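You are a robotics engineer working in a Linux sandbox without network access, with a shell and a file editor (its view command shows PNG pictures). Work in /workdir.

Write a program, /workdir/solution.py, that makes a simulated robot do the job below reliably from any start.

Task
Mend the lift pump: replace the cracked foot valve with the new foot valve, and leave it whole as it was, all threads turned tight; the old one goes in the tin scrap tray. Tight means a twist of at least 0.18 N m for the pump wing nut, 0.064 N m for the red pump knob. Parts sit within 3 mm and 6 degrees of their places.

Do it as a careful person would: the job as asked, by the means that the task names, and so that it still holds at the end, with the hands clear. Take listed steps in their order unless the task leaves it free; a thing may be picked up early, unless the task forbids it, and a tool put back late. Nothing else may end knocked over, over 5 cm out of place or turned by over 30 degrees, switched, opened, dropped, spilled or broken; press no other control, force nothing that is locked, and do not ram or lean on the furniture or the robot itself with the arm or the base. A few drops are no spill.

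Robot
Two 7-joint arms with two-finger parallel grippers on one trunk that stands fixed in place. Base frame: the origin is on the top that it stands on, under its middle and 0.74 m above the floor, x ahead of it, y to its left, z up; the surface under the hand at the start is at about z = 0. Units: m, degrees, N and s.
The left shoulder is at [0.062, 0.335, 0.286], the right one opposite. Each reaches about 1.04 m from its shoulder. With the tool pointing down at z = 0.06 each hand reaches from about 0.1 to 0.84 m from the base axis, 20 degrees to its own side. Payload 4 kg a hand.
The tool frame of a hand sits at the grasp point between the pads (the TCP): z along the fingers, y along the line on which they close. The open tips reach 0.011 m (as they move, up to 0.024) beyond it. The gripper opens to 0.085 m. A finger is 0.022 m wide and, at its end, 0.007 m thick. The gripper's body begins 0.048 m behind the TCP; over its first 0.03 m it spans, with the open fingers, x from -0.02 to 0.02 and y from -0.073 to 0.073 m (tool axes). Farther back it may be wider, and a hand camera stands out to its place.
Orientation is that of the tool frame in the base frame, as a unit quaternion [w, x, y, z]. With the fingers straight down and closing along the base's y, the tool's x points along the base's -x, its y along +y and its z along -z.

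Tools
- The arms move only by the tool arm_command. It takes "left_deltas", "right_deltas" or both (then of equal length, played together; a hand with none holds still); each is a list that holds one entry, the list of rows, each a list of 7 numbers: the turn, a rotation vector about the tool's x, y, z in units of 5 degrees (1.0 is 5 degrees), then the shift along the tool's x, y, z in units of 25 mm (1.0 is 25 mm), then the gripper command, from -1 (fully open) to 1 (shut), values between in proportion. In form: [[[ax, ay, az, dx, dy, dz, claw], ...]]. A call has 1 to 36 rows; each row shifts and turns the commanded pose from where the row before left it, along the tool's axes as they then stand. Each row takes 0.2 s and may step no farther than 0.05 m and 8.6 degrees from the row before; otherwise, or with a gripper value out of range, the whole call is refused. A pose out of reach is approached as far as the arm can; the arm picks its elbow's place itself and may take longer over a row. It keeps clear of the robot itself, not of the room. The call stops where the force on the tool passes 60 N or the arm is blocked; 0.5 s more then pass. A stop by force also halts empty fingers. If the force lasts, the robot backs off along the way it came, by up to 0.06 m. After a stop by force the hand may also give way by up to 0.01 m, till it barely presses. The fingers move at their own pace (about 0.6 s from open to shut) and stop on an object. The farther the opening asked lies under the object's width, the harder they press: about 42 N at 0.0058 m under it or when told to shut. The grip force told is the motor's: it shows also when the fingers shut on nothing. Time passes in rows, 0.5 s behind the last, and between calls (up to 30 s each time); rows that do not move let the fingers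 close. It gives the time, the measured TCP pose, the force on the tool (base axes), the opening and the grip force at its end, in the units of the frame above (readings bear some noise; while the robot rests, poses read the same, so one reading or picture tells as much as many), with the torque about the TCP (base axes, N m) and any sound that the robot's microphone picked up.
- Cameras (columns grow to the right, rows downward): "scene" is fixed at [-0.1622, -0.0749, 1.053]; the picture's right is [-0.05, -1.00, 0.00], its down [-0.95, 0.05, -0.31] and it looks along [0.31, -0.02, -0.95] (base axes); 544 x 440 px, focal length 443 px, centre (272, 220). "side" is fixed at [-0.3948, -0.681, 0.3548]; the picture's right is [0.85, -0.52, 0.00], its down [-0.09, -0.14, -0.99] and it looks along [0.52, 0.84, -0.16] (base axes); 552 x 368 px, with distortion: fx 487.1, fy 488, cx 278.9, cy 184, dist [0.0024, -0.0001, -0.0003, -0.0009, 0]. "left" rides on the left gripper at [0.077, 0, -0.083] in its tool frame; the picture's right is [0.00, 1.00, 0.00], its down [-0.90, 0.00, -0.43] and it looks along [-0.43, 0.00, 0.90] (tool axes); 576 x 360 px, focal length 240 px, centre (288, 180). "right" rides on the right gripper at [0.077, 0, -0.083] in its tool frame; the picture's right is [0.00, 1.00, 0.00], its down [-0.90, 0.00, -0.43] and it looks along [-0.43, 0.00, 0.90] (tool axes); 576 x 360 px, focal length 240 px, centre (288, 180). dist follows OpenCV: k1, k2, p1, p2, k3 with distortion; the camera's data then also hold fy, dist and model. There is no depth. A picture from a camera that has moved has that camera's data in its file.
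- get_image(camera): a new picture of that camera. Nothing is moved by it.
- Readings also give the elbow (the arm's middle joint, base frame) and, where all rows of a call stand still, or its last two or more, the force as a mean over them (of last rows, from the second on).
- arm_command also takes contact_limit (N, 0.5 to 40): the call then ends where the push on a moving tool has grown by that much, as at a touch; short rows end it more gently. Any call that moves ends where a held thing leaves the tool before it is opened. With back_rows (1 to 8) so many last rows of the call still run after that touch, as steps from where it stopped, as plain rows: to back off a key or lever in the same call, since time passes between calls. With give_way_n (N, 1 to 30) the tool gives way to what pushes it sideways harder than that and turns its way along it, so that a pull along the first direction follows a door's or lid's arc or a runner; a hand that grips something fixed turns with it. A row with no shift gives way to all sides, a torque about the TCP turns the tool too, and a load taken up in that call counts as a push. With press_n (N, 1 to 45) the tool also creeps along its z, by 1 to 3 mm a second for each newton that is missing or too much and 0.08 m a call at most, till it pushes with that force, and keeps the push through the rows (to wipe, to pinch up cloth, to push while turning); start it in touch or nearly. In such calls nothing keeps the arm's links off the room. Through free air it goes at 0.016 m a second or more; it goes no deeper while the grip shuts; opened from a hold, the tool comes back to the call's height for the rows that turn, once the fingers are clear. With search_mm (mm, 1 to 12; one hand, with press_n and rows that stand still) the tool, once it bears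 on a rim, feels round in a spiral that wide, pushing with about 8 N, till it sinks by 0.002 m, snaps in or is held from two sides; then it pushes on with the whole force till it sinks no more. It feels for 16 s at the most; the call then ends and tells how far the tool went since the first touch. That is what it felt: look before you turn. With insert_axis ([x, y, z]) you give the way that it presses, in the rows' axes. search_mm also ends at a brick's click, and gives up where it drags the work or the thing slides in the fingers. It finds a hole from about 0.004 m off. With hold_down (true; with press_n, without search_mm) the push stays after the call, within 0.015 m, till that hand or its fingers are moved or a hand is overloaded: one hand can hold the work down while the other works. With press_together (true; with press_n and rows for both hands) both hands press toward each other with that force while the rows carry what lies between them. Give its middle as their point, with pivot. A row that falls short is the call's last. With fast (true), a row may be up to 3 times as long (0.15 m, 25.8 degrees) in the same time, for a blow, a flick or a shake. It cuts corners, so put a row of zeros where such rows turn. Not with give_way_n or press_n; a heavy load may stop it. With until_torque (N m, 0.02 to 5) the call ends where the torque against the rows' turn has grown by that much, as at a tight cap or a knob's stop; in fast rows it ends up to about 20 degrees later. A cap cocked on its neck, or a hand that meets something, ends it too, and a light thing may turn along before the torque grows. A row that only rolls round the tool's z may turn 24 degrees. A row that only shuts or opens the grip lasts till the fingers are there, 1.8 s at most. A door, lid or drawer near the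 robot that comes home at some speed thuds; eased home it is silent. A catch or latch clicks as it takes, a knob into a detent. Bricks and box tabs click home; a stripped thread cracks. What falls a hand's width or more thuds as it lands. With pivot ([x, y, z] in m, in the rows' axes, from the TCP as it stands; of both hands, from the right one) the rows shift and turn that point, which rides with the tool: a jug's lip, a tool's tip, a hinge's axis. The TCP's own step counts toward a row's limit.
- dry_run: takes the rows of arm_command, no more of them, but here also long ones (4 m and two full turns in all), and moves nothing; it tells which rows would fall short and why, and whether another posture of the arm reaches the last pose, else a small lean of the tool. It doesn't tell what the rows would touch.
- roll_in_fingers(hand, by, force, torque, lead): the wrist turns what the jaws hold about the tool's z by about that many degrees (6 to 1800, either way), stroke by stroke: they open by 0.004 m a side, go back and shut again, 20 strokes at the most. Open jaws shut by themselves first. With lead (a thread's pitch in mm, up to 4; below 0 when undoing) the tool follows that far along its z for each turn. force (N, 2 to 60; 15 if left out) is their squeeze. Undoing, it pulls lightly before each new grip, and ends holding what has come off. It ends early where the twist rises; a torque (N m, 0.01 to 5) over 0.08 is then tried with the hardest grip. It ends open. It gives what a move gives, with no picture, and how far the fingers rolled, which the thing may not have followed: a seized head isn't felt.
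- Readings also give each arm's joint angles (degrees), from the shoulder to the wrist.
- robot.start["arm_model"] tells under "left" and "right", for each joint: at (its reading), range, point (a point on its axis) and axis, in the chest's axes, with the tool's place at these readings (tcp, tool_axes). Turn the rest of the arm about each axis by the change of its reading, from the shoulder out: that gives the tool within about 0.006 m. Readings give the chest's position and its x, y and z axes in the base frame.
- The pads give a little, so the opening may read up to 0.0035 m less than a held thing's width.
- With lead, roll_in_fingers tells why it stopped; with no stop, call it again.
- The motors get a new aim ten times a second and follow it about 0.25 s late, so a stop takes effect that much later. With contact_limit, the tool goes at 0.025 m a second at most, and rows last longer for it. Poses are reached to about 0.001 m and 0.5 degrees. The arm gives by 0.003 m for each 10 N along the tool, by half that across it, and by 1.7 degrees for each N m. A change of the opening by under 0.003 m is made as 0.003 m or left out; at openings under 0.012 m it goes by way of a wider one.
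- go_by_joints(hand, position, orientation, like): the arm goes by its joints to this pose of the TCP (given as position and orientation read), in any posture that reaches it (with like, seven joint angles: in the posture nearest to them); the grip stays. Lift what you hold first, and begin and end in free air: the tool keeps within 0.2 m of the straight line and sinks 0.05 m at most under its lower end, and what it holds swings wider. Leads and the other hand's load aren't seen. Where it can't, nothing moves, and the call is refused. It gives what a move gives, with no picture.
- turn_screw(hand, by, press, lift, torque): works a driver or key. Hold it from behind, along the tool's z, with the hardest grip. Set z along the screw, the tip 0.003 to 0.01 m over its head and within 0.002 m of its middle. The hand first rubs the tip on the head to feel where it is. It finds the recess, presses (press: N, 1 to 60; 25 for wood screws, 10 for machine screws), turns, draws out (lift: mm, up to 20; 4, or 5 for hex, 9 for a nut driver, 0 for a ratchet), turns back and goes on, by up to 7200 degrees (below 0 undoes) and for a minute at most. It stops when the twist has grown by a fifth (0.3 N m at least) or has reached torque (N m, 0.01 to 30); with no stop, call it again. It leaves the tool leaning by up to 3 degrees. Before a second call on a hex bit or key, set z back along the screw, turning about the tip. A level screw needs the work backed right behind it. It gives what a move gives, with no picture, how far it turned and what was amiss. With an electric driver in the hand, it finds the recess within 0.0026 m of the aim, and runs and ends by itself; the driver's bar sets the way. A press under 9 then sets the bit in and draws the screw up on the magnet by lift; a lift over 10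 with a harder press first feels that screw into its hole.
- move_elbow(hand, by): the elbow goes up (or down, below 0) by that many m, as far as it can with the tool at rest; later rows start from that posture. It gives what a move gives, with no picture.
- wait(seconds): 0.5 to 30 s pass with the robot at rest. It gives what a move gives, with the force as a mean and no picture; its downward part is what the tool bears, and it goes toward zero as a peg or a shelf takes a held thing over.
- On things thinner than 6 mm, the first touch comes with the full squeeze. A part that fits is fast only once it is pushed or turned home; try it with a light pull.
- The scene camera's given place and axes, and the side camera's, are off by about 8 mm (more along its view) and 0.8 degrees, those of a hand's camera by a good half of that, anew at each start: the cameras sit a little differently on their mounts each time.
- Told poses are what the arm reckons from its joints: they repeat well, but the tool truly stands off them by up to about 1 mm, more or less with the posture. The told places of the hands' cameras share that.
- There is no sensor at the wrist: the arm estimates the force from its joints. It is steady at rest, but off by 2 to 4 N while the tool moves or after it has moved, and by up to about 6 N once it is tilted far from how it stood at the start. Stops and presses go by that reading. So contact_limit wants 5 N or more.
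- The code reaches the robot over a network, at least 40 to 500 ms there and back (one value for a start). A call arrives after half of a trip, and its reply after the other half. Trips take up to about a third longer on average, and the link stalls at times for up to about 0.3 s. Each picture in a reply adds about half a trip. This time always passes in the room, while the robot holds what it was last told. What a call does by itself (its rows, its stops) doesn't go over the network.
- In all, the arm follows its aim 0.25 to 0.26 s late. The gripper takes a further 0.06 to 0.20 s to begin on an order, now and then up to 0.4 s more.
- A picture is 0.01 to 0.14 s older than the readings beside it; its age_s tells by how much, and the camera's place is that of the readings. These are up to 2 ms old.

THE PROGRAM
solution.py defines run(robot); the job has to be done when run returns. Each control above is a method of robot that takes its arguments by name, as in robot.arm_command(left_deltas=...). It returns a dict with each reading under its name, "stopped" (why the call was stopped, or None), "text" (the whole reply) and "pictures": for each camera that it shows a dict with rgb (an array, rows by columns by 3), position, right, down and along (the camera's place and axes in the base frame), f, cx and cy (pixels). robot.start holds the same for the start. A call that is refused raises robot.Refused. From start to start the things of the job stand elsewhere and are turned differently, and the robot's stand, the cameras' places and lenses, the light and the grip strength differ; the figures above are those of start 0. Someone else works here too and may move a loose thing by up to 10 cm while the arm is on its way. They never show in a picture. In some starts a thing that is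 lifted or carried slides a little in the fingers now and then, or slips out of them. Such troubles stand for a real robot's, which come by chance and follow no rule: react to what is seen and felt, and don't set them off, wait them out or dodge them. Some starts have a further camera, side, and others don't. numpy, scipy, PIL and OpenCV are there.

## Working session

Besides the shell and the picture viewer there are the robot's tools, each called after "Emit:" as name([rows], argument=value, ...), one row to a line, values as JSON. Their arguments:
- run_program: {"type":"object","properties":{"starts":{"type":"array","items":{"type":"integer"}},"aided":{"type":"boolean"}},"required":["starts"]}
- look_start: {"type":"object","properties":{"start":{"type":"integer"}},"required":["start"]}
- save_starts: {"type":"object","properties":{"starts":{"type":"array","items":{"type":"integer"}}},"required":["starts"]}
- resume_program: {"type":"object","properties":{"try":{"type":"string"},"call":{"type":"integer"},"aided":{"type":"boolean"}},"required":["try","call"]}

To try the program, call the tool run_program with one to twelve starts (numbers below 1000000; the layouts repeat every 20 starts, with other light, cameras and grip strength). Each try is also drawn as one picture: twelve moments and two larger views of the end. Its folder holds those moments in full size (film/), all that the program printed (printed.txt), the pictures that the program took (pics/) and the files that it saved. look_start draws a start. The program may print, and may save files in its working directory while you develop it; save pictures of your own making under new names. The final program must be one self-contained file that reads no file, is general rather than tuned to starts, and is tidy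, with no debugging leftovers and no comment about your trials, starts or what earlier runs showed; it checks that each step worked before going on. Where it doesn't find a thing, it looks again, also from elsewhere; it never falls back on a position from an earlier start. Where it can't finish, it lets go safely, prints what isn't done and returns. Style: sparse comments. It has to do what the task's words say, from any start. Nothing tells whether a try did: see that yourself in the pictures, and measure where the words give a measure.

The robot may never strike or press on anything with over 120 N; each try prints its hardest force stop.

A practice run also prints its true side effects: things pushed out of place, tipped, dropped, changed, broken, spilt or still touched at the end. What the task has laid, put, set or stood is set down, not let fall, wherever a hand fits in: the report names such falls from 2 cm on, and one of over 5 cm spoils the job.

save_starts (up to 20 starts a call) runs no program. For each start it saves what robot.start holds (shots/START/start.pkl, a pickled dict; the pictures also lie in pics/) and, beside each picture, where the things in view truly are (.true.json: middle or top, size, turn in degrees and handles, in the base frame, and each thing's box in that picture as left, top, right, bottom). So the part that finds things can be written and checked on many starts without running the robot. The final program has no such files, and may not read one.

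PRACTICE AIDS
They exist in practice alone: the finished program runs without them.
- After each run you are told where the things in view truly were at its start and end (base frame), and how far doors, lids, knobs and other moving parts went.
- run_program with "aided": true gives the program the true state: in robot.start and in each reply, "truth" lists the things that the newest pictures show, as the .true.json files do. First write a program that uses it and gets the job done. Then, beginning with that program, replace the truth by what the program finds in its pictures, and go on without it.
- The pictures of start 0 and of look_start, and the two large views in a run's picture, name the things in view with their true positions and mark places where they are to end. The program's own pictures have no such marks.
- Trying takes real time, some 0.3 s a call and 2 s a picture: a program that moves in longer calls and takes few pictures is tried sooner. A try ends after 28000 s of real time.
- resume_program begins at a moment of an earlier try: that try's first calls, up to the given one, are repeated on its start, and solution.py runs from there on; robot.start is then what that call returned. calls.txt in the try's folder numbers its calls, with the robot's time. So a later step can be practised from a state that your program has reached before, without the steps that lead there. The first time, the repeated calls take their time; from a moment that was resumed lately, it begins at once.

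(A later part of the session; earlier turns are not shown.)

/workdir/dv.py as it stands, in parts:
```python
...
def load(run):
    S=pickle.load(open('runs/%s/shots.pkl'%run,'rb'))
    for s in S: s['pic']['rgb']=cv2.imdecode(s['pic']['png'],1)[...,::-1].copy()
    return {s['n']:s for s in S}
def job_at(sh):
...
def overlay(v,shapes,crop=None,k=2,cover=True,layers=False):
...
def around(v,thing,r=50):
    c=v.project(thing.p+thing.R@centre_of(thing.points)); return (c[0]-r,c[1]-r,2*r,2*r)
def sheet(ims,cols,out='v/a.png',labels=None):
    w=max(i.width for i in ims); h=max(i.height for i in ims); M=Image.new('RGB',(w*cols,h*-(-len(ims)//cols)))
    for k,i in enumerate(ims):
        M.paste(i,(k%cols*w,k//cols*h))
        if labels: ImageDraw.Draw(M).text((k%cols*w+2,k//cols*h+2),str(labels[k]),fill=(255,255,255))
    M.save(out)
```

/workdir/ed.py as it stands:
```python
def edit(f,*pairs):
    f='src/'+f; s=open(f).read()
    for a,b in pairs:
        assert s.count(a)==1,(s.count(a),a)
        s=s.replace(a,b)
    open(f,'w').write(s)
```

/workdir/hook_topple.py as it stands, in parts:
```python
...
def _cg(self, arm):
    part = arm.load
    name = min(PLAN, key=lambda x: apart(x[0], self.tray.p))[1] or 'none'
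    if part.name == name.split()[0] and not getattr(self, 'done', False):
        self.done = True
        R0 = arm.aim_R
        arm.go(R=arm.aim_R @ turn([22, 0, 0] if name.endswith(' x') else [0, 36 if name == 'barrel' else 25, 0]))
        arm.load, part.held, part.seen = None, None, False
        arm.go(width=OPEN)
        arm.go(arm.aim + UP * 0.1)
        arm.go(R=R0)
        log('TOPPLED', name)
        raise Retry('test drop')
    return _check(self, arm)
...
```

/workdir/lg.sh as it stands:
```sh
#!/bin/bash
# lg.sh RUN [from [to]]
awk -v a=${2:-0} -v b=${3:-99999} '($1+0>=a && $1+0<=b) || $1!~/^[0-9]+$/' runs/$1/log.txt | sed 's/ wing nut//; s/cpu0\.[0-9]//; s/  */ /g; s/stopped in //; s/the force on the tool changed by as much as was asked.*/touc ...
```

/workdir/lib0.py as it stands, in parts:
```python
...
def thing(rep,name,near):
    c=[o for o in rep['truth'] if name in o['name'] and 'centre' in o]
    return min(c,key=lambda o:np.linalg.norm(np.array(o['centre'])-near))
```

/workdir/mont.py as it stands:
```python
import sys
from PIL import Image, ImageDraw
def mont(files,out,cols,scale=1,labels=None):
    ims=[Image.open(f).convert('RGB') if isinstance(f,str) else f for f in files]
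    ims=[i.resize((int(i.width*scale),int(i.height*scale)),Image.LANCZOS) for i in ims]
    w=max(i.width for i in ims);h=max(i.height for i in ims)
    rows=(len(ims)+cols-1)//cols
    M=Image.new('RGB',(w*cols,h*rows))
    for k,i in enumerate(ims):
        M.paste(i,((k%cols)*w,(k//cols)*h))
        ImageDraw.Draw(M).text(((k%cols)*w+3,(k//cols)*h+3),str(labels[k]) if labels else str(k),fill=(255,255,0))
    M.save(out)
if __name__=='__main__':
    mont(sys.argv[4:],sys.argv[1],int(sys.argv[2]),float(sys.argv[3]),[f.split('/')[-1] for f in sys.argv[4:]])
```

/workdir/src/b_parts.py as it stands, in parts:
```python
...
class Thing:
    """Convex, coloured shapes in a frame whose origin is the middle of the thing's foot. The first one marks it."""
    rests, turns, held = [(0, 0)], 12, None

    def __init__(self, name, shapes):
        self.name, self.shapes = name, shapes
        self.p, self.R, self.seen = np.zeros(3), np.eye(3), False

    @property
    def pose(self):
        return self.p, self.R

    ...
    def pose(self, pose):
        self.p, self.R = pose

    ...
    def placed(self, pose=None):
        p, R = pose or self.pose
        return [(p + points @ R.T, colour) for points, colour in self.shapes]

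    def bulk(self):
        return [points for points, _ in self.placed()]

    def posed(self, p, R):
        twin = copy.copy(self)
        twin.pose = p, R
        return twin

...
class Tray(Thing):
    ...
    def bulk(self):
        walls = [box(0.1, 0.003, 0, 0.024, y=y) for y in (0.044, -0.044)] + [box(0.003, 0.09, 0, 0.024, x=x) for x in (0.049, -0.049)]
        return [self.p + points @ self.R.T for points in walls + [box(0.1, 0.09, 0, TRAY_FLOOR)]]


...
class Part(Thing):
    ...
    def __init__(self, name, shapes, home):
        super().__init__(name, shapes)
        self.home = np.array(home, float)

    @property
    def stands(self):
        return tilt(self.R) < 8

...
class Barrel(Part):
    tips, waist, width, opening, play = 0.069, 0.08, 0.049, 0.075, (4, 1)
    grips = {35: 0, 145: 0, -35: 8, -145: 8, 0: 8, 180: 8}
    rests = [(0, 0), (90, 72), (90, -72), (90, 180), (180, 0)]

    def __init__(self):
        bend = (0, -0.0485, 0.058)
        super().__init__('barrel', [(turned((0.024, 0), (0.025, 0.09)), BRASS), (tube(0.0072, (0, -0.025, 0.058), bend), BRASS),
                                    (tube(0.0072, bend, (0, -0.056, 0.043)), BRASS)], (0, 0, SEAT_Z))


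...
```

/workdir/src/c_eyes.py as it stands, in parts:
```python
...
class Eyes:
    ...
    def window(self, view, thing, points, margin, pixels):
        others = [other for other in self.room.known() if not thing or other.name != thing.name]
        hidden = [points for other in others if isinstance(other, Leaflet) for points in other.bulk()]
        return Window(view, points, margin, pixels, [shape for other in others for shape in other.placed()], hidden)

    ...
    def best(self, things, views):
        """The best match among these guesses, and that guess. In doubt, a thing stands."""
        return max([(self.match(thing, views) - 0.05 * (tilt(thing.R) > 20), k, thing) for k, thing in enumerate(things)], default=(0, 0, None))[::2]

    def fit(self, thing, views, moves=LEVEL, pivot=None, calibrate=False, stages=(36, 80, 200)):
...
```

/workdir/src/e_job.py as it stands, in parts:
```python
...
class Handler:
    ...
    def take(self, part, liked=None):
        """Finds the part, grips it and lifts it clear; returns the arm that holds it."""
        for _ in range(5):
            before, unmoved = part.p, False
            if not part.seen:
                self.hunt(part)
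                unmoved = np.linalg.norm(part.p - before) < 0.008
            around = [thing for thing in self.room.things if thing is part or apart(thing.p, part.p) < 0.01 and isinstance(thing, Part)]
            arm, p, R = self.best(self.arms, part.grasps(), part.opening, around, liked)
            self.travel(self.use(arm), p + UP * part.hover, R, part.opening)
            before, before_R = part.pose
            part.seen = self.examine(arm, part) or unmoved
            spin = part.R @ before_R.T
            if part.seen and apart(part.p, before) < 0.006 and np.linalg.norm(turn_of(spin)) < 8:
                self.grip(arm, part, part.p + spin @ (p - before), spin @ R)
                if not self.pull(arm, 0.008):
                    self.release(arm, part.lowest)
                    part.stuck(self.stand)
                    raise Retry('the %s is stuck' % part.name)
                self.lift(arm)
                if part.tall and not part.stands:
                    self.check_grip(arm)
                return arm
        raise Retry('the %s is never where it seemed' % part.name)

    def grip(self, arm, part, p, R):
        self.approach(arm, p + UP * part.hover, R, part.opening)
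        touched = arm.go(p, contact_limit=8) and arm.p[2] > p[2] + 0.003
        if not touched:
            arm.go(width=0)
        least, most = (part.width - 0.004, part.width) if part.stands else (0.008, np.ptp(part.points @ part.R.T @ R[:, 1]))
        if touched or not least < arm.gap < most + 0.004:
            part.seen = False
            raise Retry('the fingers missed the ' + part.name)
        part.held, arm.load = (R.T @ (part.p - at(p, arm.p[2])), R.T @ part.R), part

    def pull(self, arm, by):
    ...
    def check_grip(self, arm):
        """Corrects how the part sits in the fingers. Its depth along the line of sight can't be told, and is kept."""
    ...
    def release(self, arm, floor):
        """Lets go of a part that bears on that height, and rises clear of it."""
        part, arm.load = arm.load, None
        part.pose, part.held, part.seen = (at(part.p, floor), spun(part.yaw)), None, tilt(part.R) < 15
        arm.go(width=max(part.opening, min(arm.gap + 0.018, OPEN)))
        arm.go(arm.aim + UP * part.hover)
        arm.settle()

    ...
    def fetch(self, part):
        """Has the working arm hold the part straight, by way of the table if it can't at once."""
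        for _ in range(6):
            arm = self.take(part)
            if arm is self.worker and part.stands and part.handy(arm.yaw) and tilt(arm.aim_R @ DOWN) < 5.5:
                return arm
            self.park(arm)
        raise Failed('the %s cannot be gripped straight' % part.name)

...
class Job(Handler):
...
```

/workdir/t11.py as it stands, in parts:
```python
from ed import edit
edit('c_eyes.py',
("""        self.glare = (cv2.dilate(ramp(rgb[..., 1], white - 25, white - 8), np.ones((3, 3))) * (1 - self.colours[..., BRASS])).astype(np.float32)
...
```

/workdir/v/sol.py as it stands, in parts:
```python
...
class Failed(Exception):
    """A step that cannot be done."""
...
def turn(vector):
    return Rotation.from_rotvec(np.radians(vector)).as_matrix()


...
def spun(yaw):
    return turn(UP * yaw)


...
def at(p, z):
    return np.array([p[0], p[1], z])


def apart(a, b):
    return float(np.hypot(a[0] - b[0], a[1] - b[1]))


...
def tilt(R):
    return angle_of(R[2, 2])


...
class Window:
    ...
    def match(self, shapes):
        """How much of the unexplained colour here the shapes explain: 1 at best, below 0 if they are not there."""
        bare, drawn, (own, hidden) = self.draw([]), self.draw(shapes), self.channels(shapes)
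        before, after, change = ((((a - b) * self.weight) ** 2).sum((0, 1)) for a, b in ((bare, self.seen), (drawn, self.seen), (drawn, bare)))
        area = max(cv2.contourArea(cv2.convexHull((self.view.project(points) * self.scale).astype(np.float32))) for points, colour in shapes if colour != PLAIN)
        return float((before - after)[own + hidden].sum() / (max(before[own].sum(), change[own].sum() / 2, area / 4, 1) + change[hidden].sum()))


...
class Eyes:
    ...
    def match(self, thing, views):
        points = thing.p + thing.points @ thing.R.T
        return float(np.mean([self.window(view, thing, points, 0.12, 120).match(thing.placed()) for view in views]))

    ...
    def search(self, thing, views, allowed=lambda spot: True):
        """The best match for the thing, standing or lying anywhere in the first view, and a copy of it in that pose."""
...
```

View /workdir/runs/034_start1/film.png

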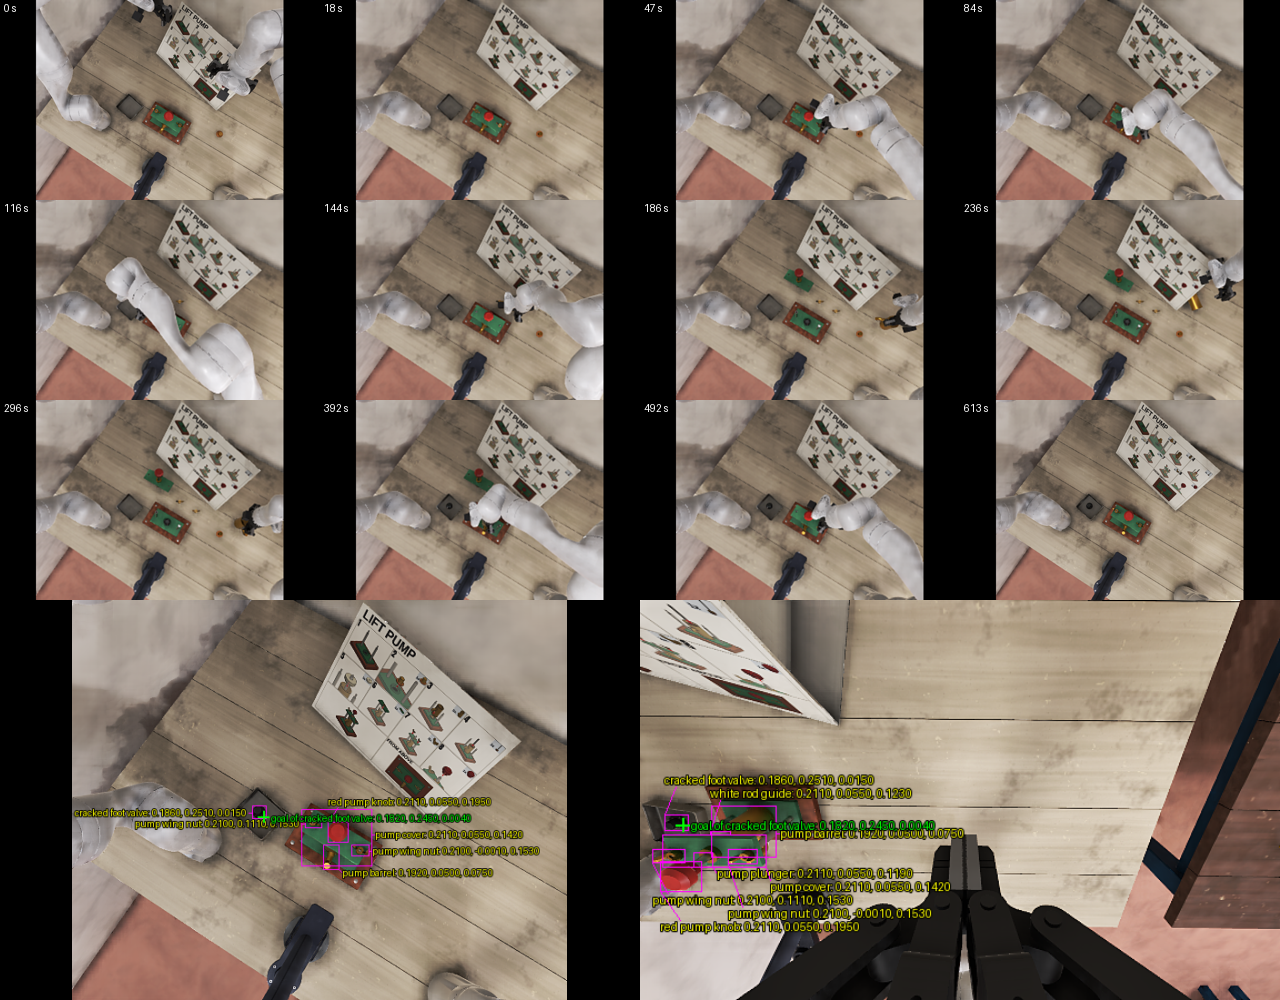

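```bash
cd /workdir; export OMP_NUM_THREADS=1 OPENBLAS_NUM_THREADS=1; cat dv.py; cat ev.py | head -60; python3 - <<'EOF'
from dv import *
S=load('034_start1'); print([(n,s['tag'],s['side']) for n,s in S.items() if 100<n<232])
EOF
```

```text
"""helpers for dev shots"""
import numpy as np, cv2, pickle, types, sys
from PIL import Image, ImageDraw
from mont import mont
exec(''.join(open('src/%s.py'%n).read() for n in ('a_base','b_parts','c_eyes','d_room','e_job')))
class Rb:
    Refused=Exception
    start={s+k:v for s in('left','right') for k,v in(('_orientation',[1,0,0,0]),('_position',[0,0,0]),('_wrist_force',[0,0,0]),('_finger_gap',0),('_joint angles',[0]*7),('_elbow',[0,0,0]))}; start['stopped']=None
    def get_image(s,camera): return dict(pictures={camera:s.pic})
def load(run):
    S=pickle.load(open('runs/%s/shots.pkl'%run,'rb'))
    for s in S: s['pic']['rgb']=cv2.imdecode(s['pic']['png'],1)[...,::-1].copy()
    return {s['n']:s for s in S}
def job_at(sh):
    rb=Rb(); job=Job(rb); S=pickle.loads(sh['state'])
    for t,d in zip(job.room.things,S['things']):
        keep=t.shapes; t.__dict__.update(d)
        if not isinstance(t,Plunger): t.shapes=keep
    for a,d in zip(job.arms,S['arms']): a.__dict__.update(d,load=next((t for t in job.room.things if t.name==d['load']),None))
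    by={a.side:a for a in job.arms}; job.eyes.mounts.update(S['mounts']); job.worker,job.active=by.get(S['worker']),by.get(S['active'])
    rb.pic=sh['pic']; v=job.eyes.look(by.get(sh['side'])); v.rgb=sh['pic']['rgb']
    return job,v
def overlay(v,shapes,crop=None,k=2,cover=True,layers=False):
    src=v.rgb
    if layers:
        c=v.colours; src=np.clip((c[...,0:1]*(0,200,0)+c[...,1:2]*(220,0,0)+c[...,2:3]*(230,200,0)+c[...,3:4]*(120,120,255)+v.glare[...,None]*(90,90,90)),0,255).astype(np.uint8)
    im=cv2.resize(src,None,fx=k,fy=k,interpolation=cv2.INTER_CUBIC)
    for pts,c in list(shapes)+([(p,5) for p in v.cover] if cover else []):
        h=cv2.convexHull(np.round(np.clip(v.project(pts)*k-.5,-3e4,3e4)*8).astype(np.int32))
        cv2.polylines(im,[h],True,[(255,255,0),(0,255,255),(0,0,255),(255,0,255),(255,255,255),(255,0,0)][c],1,cv2.LINE_AA,3)
    if crop is not None: x,y,w,h=[int(c*k) for c in crop]; im=im[max(y,0):max(y,0)+h,max(x,0):max(x,0)+w]
    return Image.fromarray(im)
def around(v,thing,r=50):
    c=v.project(thing.p+thing.R@centre_of(thing.points)); return (c[0]-r,c[1]-r,2*r,2*r)
def sheet(ims,cols,out='v/a.png',labels=None):
    w=max(i.width for i in ims); h=max(i.height for i in ims); M=Image.new('RGB',(w*cols,h*-(-len(ims)//cols)))
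    for k,i in enumerate(ims):
        M.paste(i,(k%cols*w,k//cols*h))
        if labels: ImageDraw.Draw(M).text((k%cols*w+2,k//cols*h+2),str(labels[k]),fill=(255,255,255))
    M.save(out)
"""redo examine / check_grip on saved shots: ev.py RUN..."""
from dv import *
import collections, glob
KEY={'cracked valve':('cracked',(0,0,.011)),'new valve':('new foot',(0,0,.011)),'barrel':('barrel',(0,-.0195,.045)),'plunger':('pump plunger',(0,0,.067))}
def err(t,truth):
    key,c=KEY.get(t.name,('wing nut',(0,0,.011))); C=[o for o in truth or [] if key in o['name'] and 'centre' in o]
    if not C: return None
    o=min(C,key=lambda o:np.linalg.norm(o['centre']-t.p)); y=next((q['yaw'] for q in truth if 'cover' in q['name']),0) if t.name=='plunger' else o['yaw']
    return np.append((t.p+t.R@c-o['centre'])*1000,0 if 'valve' in t.name else wrap(t.yaw-y,180))
if __name__=='__main__':
    G=collections.defaultdict(list); last=[0]; _b=Eyes.best
    def best(s,*a): r=_b(s,*a); last[0]=r[0]; return r
    Eyes.best=best
    for run in sys.argv[1:]:
        for n,s in load(run).items():
            kind,_,name=s['tag'].partition(' ')
            if kind not in('examine','check_grip') or s['side']=='scene' or n==66 and run=='026_start3': continue
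            job,v=job_at(s); arm=next(a for a in job.arms if a.side==s['side']); t=next(t for t in job.room.things if t.name==name)
            if kind=='check_grip' and not arm.load or kind=='examine' and arm.load: continue
            job.examine(arm,t) if kind=='examine' else job.check_grip(arm)
            e=err(t,s['truth']); cover=[o for o in s['truth'] or [] if 'barrel' in o['name']]
            G[kind,name.split()[-1] if 'nut' in name else name,'pump' if apart(t.p,job.stand.p)<.07 else 'table'].append((last[0],e,run[:3]+run[9:]+':%d'%n))
    for k,L in sorted(G.items()):
        sc=[x[0] for x in L]; E=np.array([x[1] for x in L if x[1] is not None]).reshape(-1,4); w=min(L,key=lambda x:x[0])
        print('%-34s n%2d min %.2f (%s) med %.2f'%(' '.join(k),len(L),w[0],w[2],np.median(sc)),*(('xy rms %.1f max %.1f yaw rms %.1f max %.1f'%(np.sqrt((E[:,:2]**2).sum(1).mean()),np.hypot(E[:,0],E[:,1]).max(),np.sqrt((E[:,3]**2).mean()),abs(E[:,3]).max()),) if len(E) else ()))
[(104, 'hunt barrel', 'right'), (107, 'study barrel', 'right'), (110, 'study barrel', 'right'), (113, 'study barrel', 'right'), (116, 'study barrel', 'right'), (119, 'study barrel', 'right'), (122, 'study barrel', 'right'), (125, 'study barrel', 'right'), (129, 'study barrel', 'right'), (132, 'study barrel', 'scene'), (135, 'study barrel', 'right'), (138, 'study barrel', 'right'), (141, 'study barrel', 'right'), (144, 'study barrel', 'right'), (147, 'study barrel', 'right'), (150, 'study barrel', 'right'), (153, 'examine barrel', 'right'), (159, 'check_grip barrel', 'right'), (162, 'check_grip barrel', 'right'), (169, 'hunt barrel', 'right'), (172, 'study barrel', 'right'), (175, 'study barrel', 'right'), (178, 'study barrel', 'right'), (181, 'examine cracked valve', 'right'), (189, 'check_grip cracked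 valve', 'right'), (196, 'examine new valve', 'right'), (204, 'check_grip new valve', 'right'), (209, 'examine new valve', 'right'), (213, 'examine barrel', 'right'), (216, 'examine barrel', 'right'), (224, 'check_grip barrel', 'right'), (229, 'examine barrel', 'right')]
```

```bash
cd /workdir; export OMP_NUM_THREADS=1 OPENBLAS_NUM_THREADS=1; cat > t14.py <<'EOF'
from dv import *
S=load('034_start1'); ims=[]; ns=[104,107,110,147,150,159,172,175,178]
for n in ns:
    job,v=job_at(S[n]); hid=[(p,4) for p in job.leaflet.bulk()]
    ims.append(overlay(v,hid if n<160 else [],None,1,False).resize((432,270)))
sheet(ims,3,labels=ns)
print(job.leaflet.pose[0],job.leaflet.yaw,[o for o in S[132]['truth'] if 'leaf' in o['name']])
EOF
python3 t14.py
```

```text
[5.33592011e-01 5.97670379e-02 1.20000000e-05] -105.17768613691962 []
```

View /workdir/v/a.png

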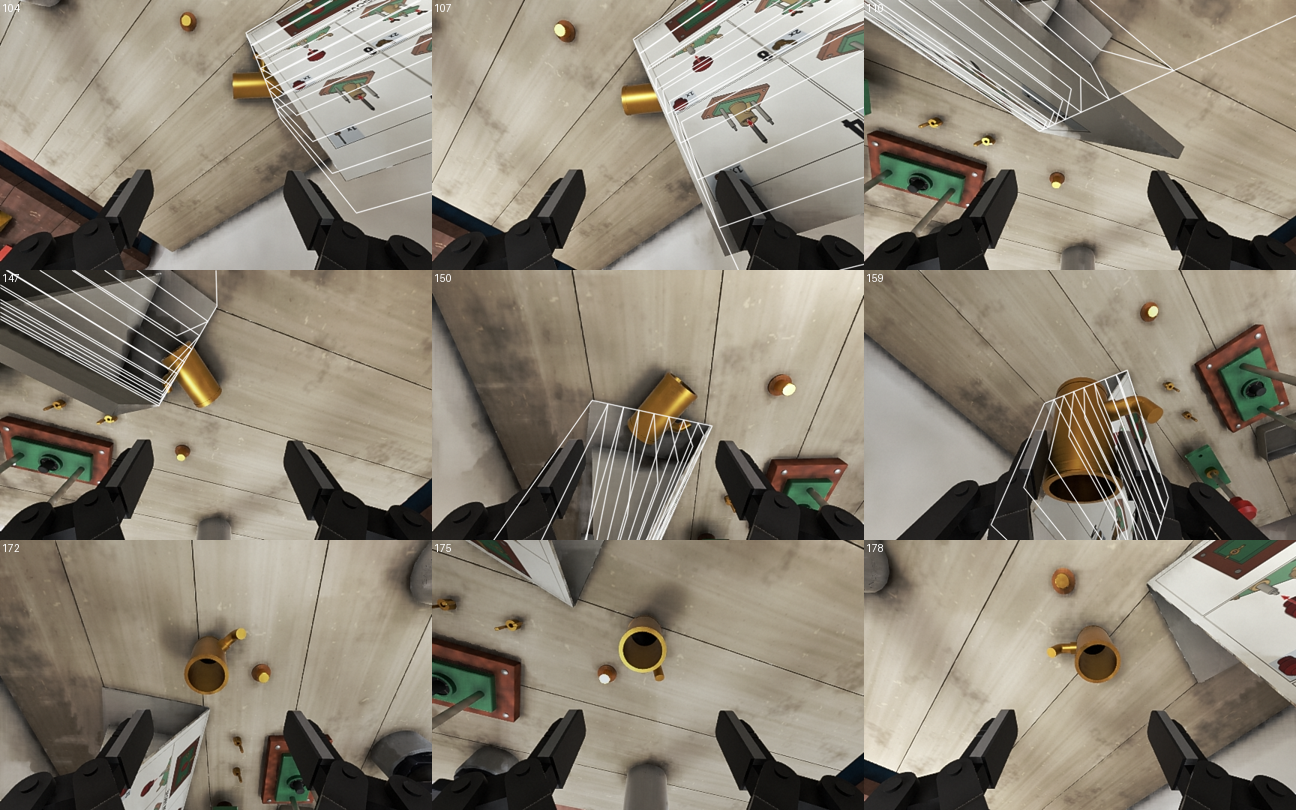

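```bash
cd /workdir; export OMP_NUM_THREADS=1 OPENBLAS_NUM_THREADS=1; cat > t15.py <<'EOF'
from dv import *
S=load('034_start1'); V=[]
for n in (172,175,178):
    job,v=job_at(S[n]); V.append(v)
b=job.barrel; ims=[]
for flip in (0,180):
    L=[]
    for yaw in range(0,360,30):
        R=spun(yaw)@turn([flip,0,0]); g=b.posed(np.array([.381,-.224,.09*(flip>0)]),R); f=job.eyes.fit(g,V); L.append((job.eyes.match(f,V),job.eyes.match(g,V),yaw,f))
    L.sort(key=lambda x:-x[0]); print(flip,[(round(a,2),round(c,2),y) for a,c,y,f in L[:5]],[round(job.eyes.match(L[0][3],[v]),2) for v in V])
    ims+=[overlay(v,L[0][3].placed(),around(v,L[0][3],60),2.5,False,layers=flip>0) for v in V]
sheet(ims,3)
_f=Eyes.fit
def fit(s,t,*a,**k):
    r=_f(s,t,*a,**k); print('  guess',t.p.round(3),round(tilt(t.R)),round(s.match(t,V),2),'->',r.p.round(3),round(s.match(r,V),2)); return r
Eyes.fit=fit
job.eyes.search(b,V,lambda spot: apart(spot,(.381,-.224))<.04+.07+.045)
EOF
python3 t15.py
```

```text
0 [(0.73, 0.61, 330), (0.73, 0.66, 300), (0.73, 0.57, 270), (0.59, 0.59, 240), (0.59, 0.59, 0)] [0.85, 0.68, 0.67]
180 [(0.78, 0.57, 150), (0.78, 0.65, 120), (0.57, 0.57, 60), (0.57, 0.57, 210), (0.57, 0.57, 180)] [0.91, 0.64, 0.8]
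  guess [ 0.401 -0.174  0.025] 90 -0.08 -> [ 0.396 -0.183  0.025] 0.0
  guess [ 0.356 -0.251  0.025] 90 -0.03 -> [ 0.35  -0.266  0.025] 0.12
  guess [ 0.401 -0.174  0.025] 90 -0.01 -> [ 0.4   -0.188  0.025] 0.1
  guess [ 0.378 -0.221  0.09 ] 180 0.48 -> [ 0.381 -0.224  0.09 ] 0.57
  guess [ 0.378 -0.221 -0.   ] 0 0.5 -> [ 0.381 -0.224 -0.   ] 0.73
  guess [ 0.378 -0.221  0.09 ] 180 0.51 -> [ 0.381 -0.224  0.09 ] 0.78
  guess [ 0.378 -0.221 -0.   ] 0 0.52 -> [ 0.381 -0.224 -0.   ] 0.73
```

View /workdir/v/a.png

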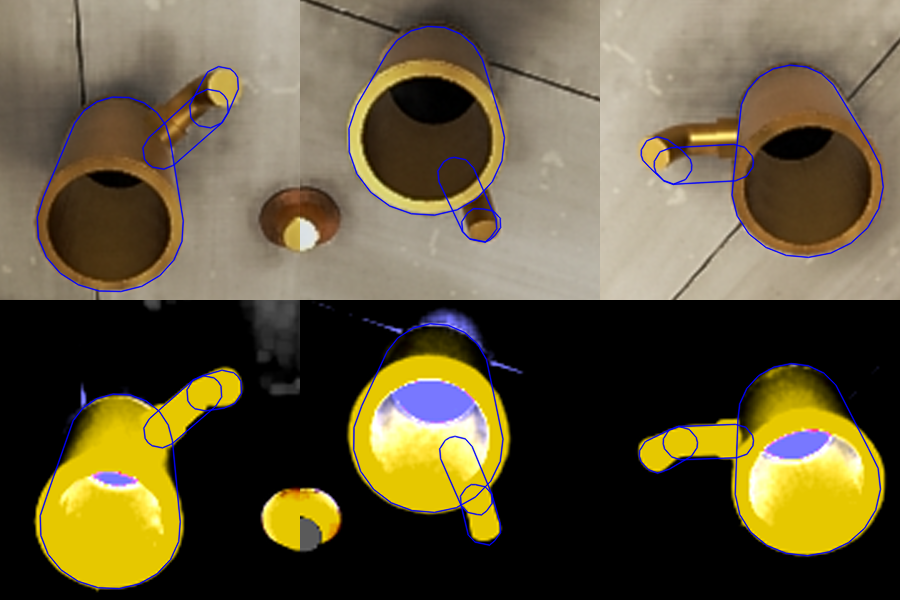

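```bash
cd /workdir; export OMP_NUM_THREADS=1 OPENBLAS_NUM_THREADS=1; for r in 2 5 8 11 12; do echo "=== $r"; W=125 ./lg.sh 034_start$r | sed -n '/TOPPLED/,/== step/p' | grep -v "match .* of [1-9] \|hunt\|pull\|stop: row 1 " | head -22; done
```

```text
=== 2
105 197s TOPPLED plunger
108 201s recover | r g85.3 F[0 2 0] 
120 214s study 1.0 plunger [404.7 155.6 -0. ] y-91 t0 ERR [ 0.7 0.6 -0. ] dy0.6 (true y-92 t0) | r g85.3 F[2 2 0] cpu2.7
123 223s examine 1.0 plunger [404.8 155.8 -0. ] y-91 t0 ERR [ 0.8 0.8 -0. ] dy0.6 (true y-92 t0) | r g65.1 F[3 2 2] 
126 228s grip plunger [404.8 155.8 -0. ] y-91 t0 ERR [ 0.8 0.8 -0. ] dy0.6 (true y-92 t0) | r g37.6 F[1 1 2] 
131 232s check_grip plunger [359.9 154.4 29.6] y-60 t1 ERR [ 0.6 -0.1 -0.4] dy-0.3 (true y-60 t0) | r g37.6 F[ 2 0 -4] 
133 235s lower -0.0008 plunger [361.1 155.3 -0.8] y-60 t0 ERR [ 1.1 0.4 -30.8] dy0.2 (true y-60 t0) | r g37.6 F[ 1 1 -1] 
135 237s release plunger [361.1 155.3 0. ] y-60 t0 ERR [ 1.1 0.3 -30. ] dy0.2 (true y-60 t0) | r g65.1 F[ 2 0 -2] 
136 237s examine 1.0 plunger [361.6 156.1 0. ] y-60 t0 ERR [0.6 0.1 0. ] dy0.5 (true y-60 t0) | r g65.1 F[ 2 0 -2] 
136 237s == step 4 take_off barrel
=== 5
82 173s TOPPLED plunger x
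85 177s recover | r g85.0 F[ 0 0 -2] 
97 193s study 1.0 plunger [328.5 253.8 0. ] y-91 t0 ERR [-0.5 -0.2 -0. ] dy-0.7 (true y-90 t0) | r g85.0 F[ 1 2 -1] cpu3.4
100 203s examine 1.0 plunger [328.4 253.6 -0. ] y-90 t0 ERR [-0.6 -0.4 -0. ] dy-0.5 (true y-90 t0) | r g65.1 F[ 0 0 -1] 
103 209s grip plunger [328.4 253.6 -0. ] y-90 t0 ERR [-0.6 -0.4 -0. ] dy-0.5 (true y-90 t0) | r g37.4 F[ 0 0 -1] 
108 214s check_grip plunger [329.3 200.5 29.1] y-90 t1 ERR [0.4 0.3 0.1] dy-0.3 (true y-90 t0) | r g37.4 F[ 0 0 -5] 
110 217s lower -0.0006 plunger [330.1 199.8 -0.6] y-90 t0 ERR [ 0.2 -0.1 -29.6] dy0.2 (true y-90 t0) | r g37.4 F[-1 0 -4] 
112 220s release plunger [330.1 199.8 0. ] y-90 t0 ERR [ 0.1 -0.2 -29. ] dy0.2 (true y-90 t0) | r g65.1 F[0 0 0] 
113 220s examine 1.0 plunger [331. 199.3 0. ] y-90 t0 ERR [-0. 0.3 0. ] dy0.4 (true y-90 t0) | r g65.1 F[0 0 0] 
113 220s == step 4 take_off barrel
=== 8
82 173s TOPPLED plunger
85 177s recover | r g85.2 F[1 0 0] 
97 193s study 1.0 plunger [309. -57.2 -0. ] y-89 t0 ERR [-1. -0.2 -0. ] dy0.6 (true y-90 t0) | r g85.2 F[0 0 1] cpu2.7
100 202s examine 1.0 plunger [309. -57.2 -0. ] y-89 t0 ERR [-1. -0.2 -0. ] dy0.6 (true y-90 t0) | r g65.3 F[-1 0 2] 
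103 208s grip plunger [309. -57.2 -0. ] y-89 t0 ERR [-1. -0.2 -0. ] dy0.6 (true y-90 t0) | r g37.6 F[0 0 2] 
108 212s check_grip plunger [258.2 -56.5 29.8] y-60 t1 ERR [-0.5 -1. -0.2] dy-0.2 (true y-60 t0) | r g37.6 F[ 1 0 -4] 
110 216s lower 0.0 plunger [260.4 -55.9 0. ] y-60 t0 ERR [ 0.3 -0.8 -30. ] dy0.2 (true y-60 t0) | r g37.6 F[ 0 -1 -3] 
112 219s release plunger [260.4 -55.9 0. ] y-60 t0 ERR [ 0.4 -0.9 -30. ] dy0.2 (true y-60 t0) | r g65.3 F[ 0 1 -1] 
113 219s examine 1.0 plunger [261.1 -56.1 0. ] y-60 t0 ERR [-0.9 -1.1 0. ] dy0.2 (true y-60 t0) | r g65.3 F[ 0 1 -1] 
113 219s == step 4 take_off barrel
=== 11
99 184s TOPPLED barrel
102 188s recover | r g85.2 F[ 0 1 -3] 
114 202s study 1.0 barrel [ 553.8 -347.5 -0. ] y160 t0 ERR [ 1.3 -1.1 -0. ] dy0.5 (true y160 t0) | r g85.2 F[ 2 0 -1] cpu2.0
117 209s examine 1.0 barrel [ 553.3 -347.3 -0. ] y160 t0 ERR [ 0.9 -1. -0. ] dy0.2 (true y160 t0) | r g75.2 F[ 1 -1 -1] 
120 214s grip barrel [ 553.3 -347.3 -0. ] y160 t0 ERR [ 0.9 -1. -0. ] dy0.2 (true y160 t0) | r g50.0 F[ 1 -1 -1] 
125 217s check_grip barrel [ 525.3 -370.3 29.5] y161 t2 ERR [ 0.9 -1.3 -1. ] dy1.3 (true y160 t0) | r g50.0 F[ 2 0 -6] 
127 221s lower -0.0001 barrel [ 5.265e+02 -3.689e+02 -1.000e-01] y160 t0 ERR [ 1.1 -0.6 -30.1] dy0.3 (true y160 t0) | r g50.0
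129 223s release barrel [ 526.5 -368.9 0. ] y160 t0 ERR [ 1.1 -0.6 -30. ] dy0.3 (true y160 t0) | r g75.6 F[ 3 -1 -2] 
130 223s examine 1.0 barrel [ 526.1 -369.3 0. ] y159 t0 ERR [ 1.2 -1.2 -0. ] dy-0.5 (true y159 t0) | r g75.6 F[ 3 -1 -2] 
130 223s == step 5 scrap
=== 12
82 152s TOPPLED plunger x
85 156s recover | r g85.1 F[ 1 0 -1] 
98 170s study 1.0 plunger [388.5 162.4 0. ] y-106 t0 ERR [ 0.5 0.4 -0. ] dy-0.5 (true y-105 t0) | r g85.1 F[0 0 2] cpu3.8
101 180s examine 1.0 plunger [388.7 162.7 0. ] y-106 t0 ERR [ 0.7 0.7 -0. ] dy-0.6 (true y-105 t0) | r g65.2 F[0 0 0] 
104 185s grip plunger [388.7 162.7 0. ] y-106 t0 ERR [ 0.7 0.7 -0. ] dy-0.6 (true y-105 t0) | r g37.5 F[1 0 0] 
109 190s check_grip plunger [375. 109.5 29.2] y-105 t1 ERR [ 0.6 0.4 -0.8] dy-0.0 (true y-105 t0) | r g37.5 F[ 0 0 -4] 
111 193s lower -0.0002 plunger [ 3.760e+02 1.106e+02 -2.000e-01] y-105 t0 ERR [ 1.2 1.6 -30.2] dy-0.0 (true y-105 t0) | r g37
113 195s release plunger [376. 110.6 0. ] y-105 t0 ERR [ 1. 1.6 -30. ] dy-0.0 (true y-105 t0) | r g65.2 F[0 0 0] 
114 195s examine 1.0 plunger [376.8 109.6 0. ] y-105 t0 ERR [ 0.8 -0.4 0. ] dy0.0 (true y-105 t0) | r g65.2 F[0 0 0] 
114 195s == step 4 take_off barrel
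```

```bash
cd /workdir; export OMP_NUM_THREADS=1 OPENBLAS_NUM_THREADS=1; cat > /tmp/e.py <<'EOF'
from ed import edit
edit('c_eyes.py',
('''        hidden = [points for other in others if isinstance(other, Leaflet) for points in other.bulk()]
''','''        hidden = [points for other in others if isinstance(other, Leaflet) and not (thing and thing.held) for points in other.bulk()]
'''),
('''        """The best match among these guesses, and that guess. In doubt, a thing stands."""
        return max([(self.match(thing, views) - 0.05 * (tilt(thing.R) > 20), k, thing) for k, thing in enumerate(things)], default=(0, 0, None))[::2]
''','''        """The best match among these guesses, and that guess. In doubt, a thing stands."""
        return max([(self.match(thing, views) - thing.doubt * (tilt(thing.R) > 20), k, thing) for k, thing in enumerate(things)], default=(0, 0, None))[::2]
'''))
edit('b_parts.py',
('''    rests, turns, held = [(0, 0)], 12, None
''','''    rests, turns, doubt, held = [(0, 0)], 12, 0.05, None
'''),
('''    rests = [(0, 0), (90, 72), (90, -72), (90, 180), (180, 0)]
''','''    rests, doubt = [(0, 0), (90, 72), (90, -72), (90, 180), (180, 0)], 0.005
'''),
('''        self.home = np.array(home, float)
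''','''        self.home, self.stood = np.array(home, float), True
'''))
edit('e_job.py',
('''        part.held, arm.load = (R.T @ (part.p - at(p, arm.p[2])), R.T @ part.R), part
''','''        part.held, part.stood, arm.load = (R.T @ (part.p - at(p, arm.p[2])), R.T @ part.R), part.stands, part
'''),
('''                if part.tall and not part.stands:
                    self.check_grip(arm)
''','''                if part.tall and not part.stood:
                    self.check_grip(arm)
'''),
('''None, tilt(part.R) < 15
''','''None, part.stood and tilt(part.R) < 15
'''),
('''            if arm is self.worker and part.stands and part.handy''','''            if arm is self.worker and part.stood and part.handy'''))
EOF
PYTHONPATH=/workdir python3 /tmp/e.py; python3 - <<'EOF'
s=open('hook_topple.py').read()
s=s.replace("[22, 0, 0] if name.endswith(' x') else [0, 36 if name == 'barrel' else 25, 0]","[42, 0, 0] if name.endswith(' x') else [0, 48, 0]")
s+='''
_scrap = Job.scrap
def scrap(self):
    raise Failed('test over')
Job.scrap = scrap
'''
exec(s.split('\n')[0])
kinds={1:'barrel',2:'plunger',5:'plunger x',8:'plunger',11:'barrel',12:'plunger x',3:'barrel',7:'plunger',13:'barrel'}
PLAN=[(p,kinds.get(k)) for k,(p,_) in enumerate(PLAN)]
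open('hook_topple.py','w').write('PLAN = %r\n'%PLAN+s.split('\n',1)[1])
EOF
python3 mock.py "range(60,72)" dsm; python3 build.py dev hook_topple.py
```

```text
60 OK t424 p40 c224 g10 13s  ['moved n2[0.03 0.17 0.  ]'] 
61 OK t451 p40 c237 g11 14s ['hit r scrap tray t187'] ['drop n1 0', 'moved leaflet[0.06 0.38 0.  ]'] the first wing nut slipped out | 
63 OK t452 p43 c247 g12 14s  ['drop old 112'] the cracked valve slipped out | 
62 OK t598 p62 c324 g14 19s ['rammed n1 t428'] ['drop new 112', 'moved n1[0.05 0.15 0.  ]'] the new valve slipped out | the first wing nut does not take the thread | 
64 OK t504 p48 c257 g11 16s ['hit r scrap tray t245'] ['drop n1 89', 'moved n1[0.37 0.42 0.  ]'] the first wing nut slipped out | 
65 OK t587 p62 c308 g13 22s  ['drop barrel 180', 'moved n2[0.24 0.12 0.  ]'] the barrel slipped out | 
66 OK t646 p69 c347 g15 22s  ['drop new 180', 'moved n1[-0.07  0.11  0.  ]'] the new valve slipped out | 
67 OK t506 p52 c272 g12 18s  ['moved plunger[0.23 0.07 0.  ]', 'drop n2 117'] the second wing nut slipped out | 
68 OK t485 p47 c258 g12 13s  ['drop old 0', 'moved n2[0.15 0.09 0.  ]'] the cracked valve slipped out | 
70 OK t436 p41 c238 g11 15s ['hit r scrap tray t209'] ['drop n1 0', 'moved scrap tray[-0.13 -0.14  0.  ]'] the first wing nut slipped out | 
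69 OK t586 p61 c318 g14 22s  ['drop plunger 89', 'moved n2[0.02 0.2  0.  ]'] the plunger slipped out | 
71 OK t469 p43 c249 g12 14s ['hit r scrap tray t216'] ['drop old 0'] the cracked valve slipped out | 
```

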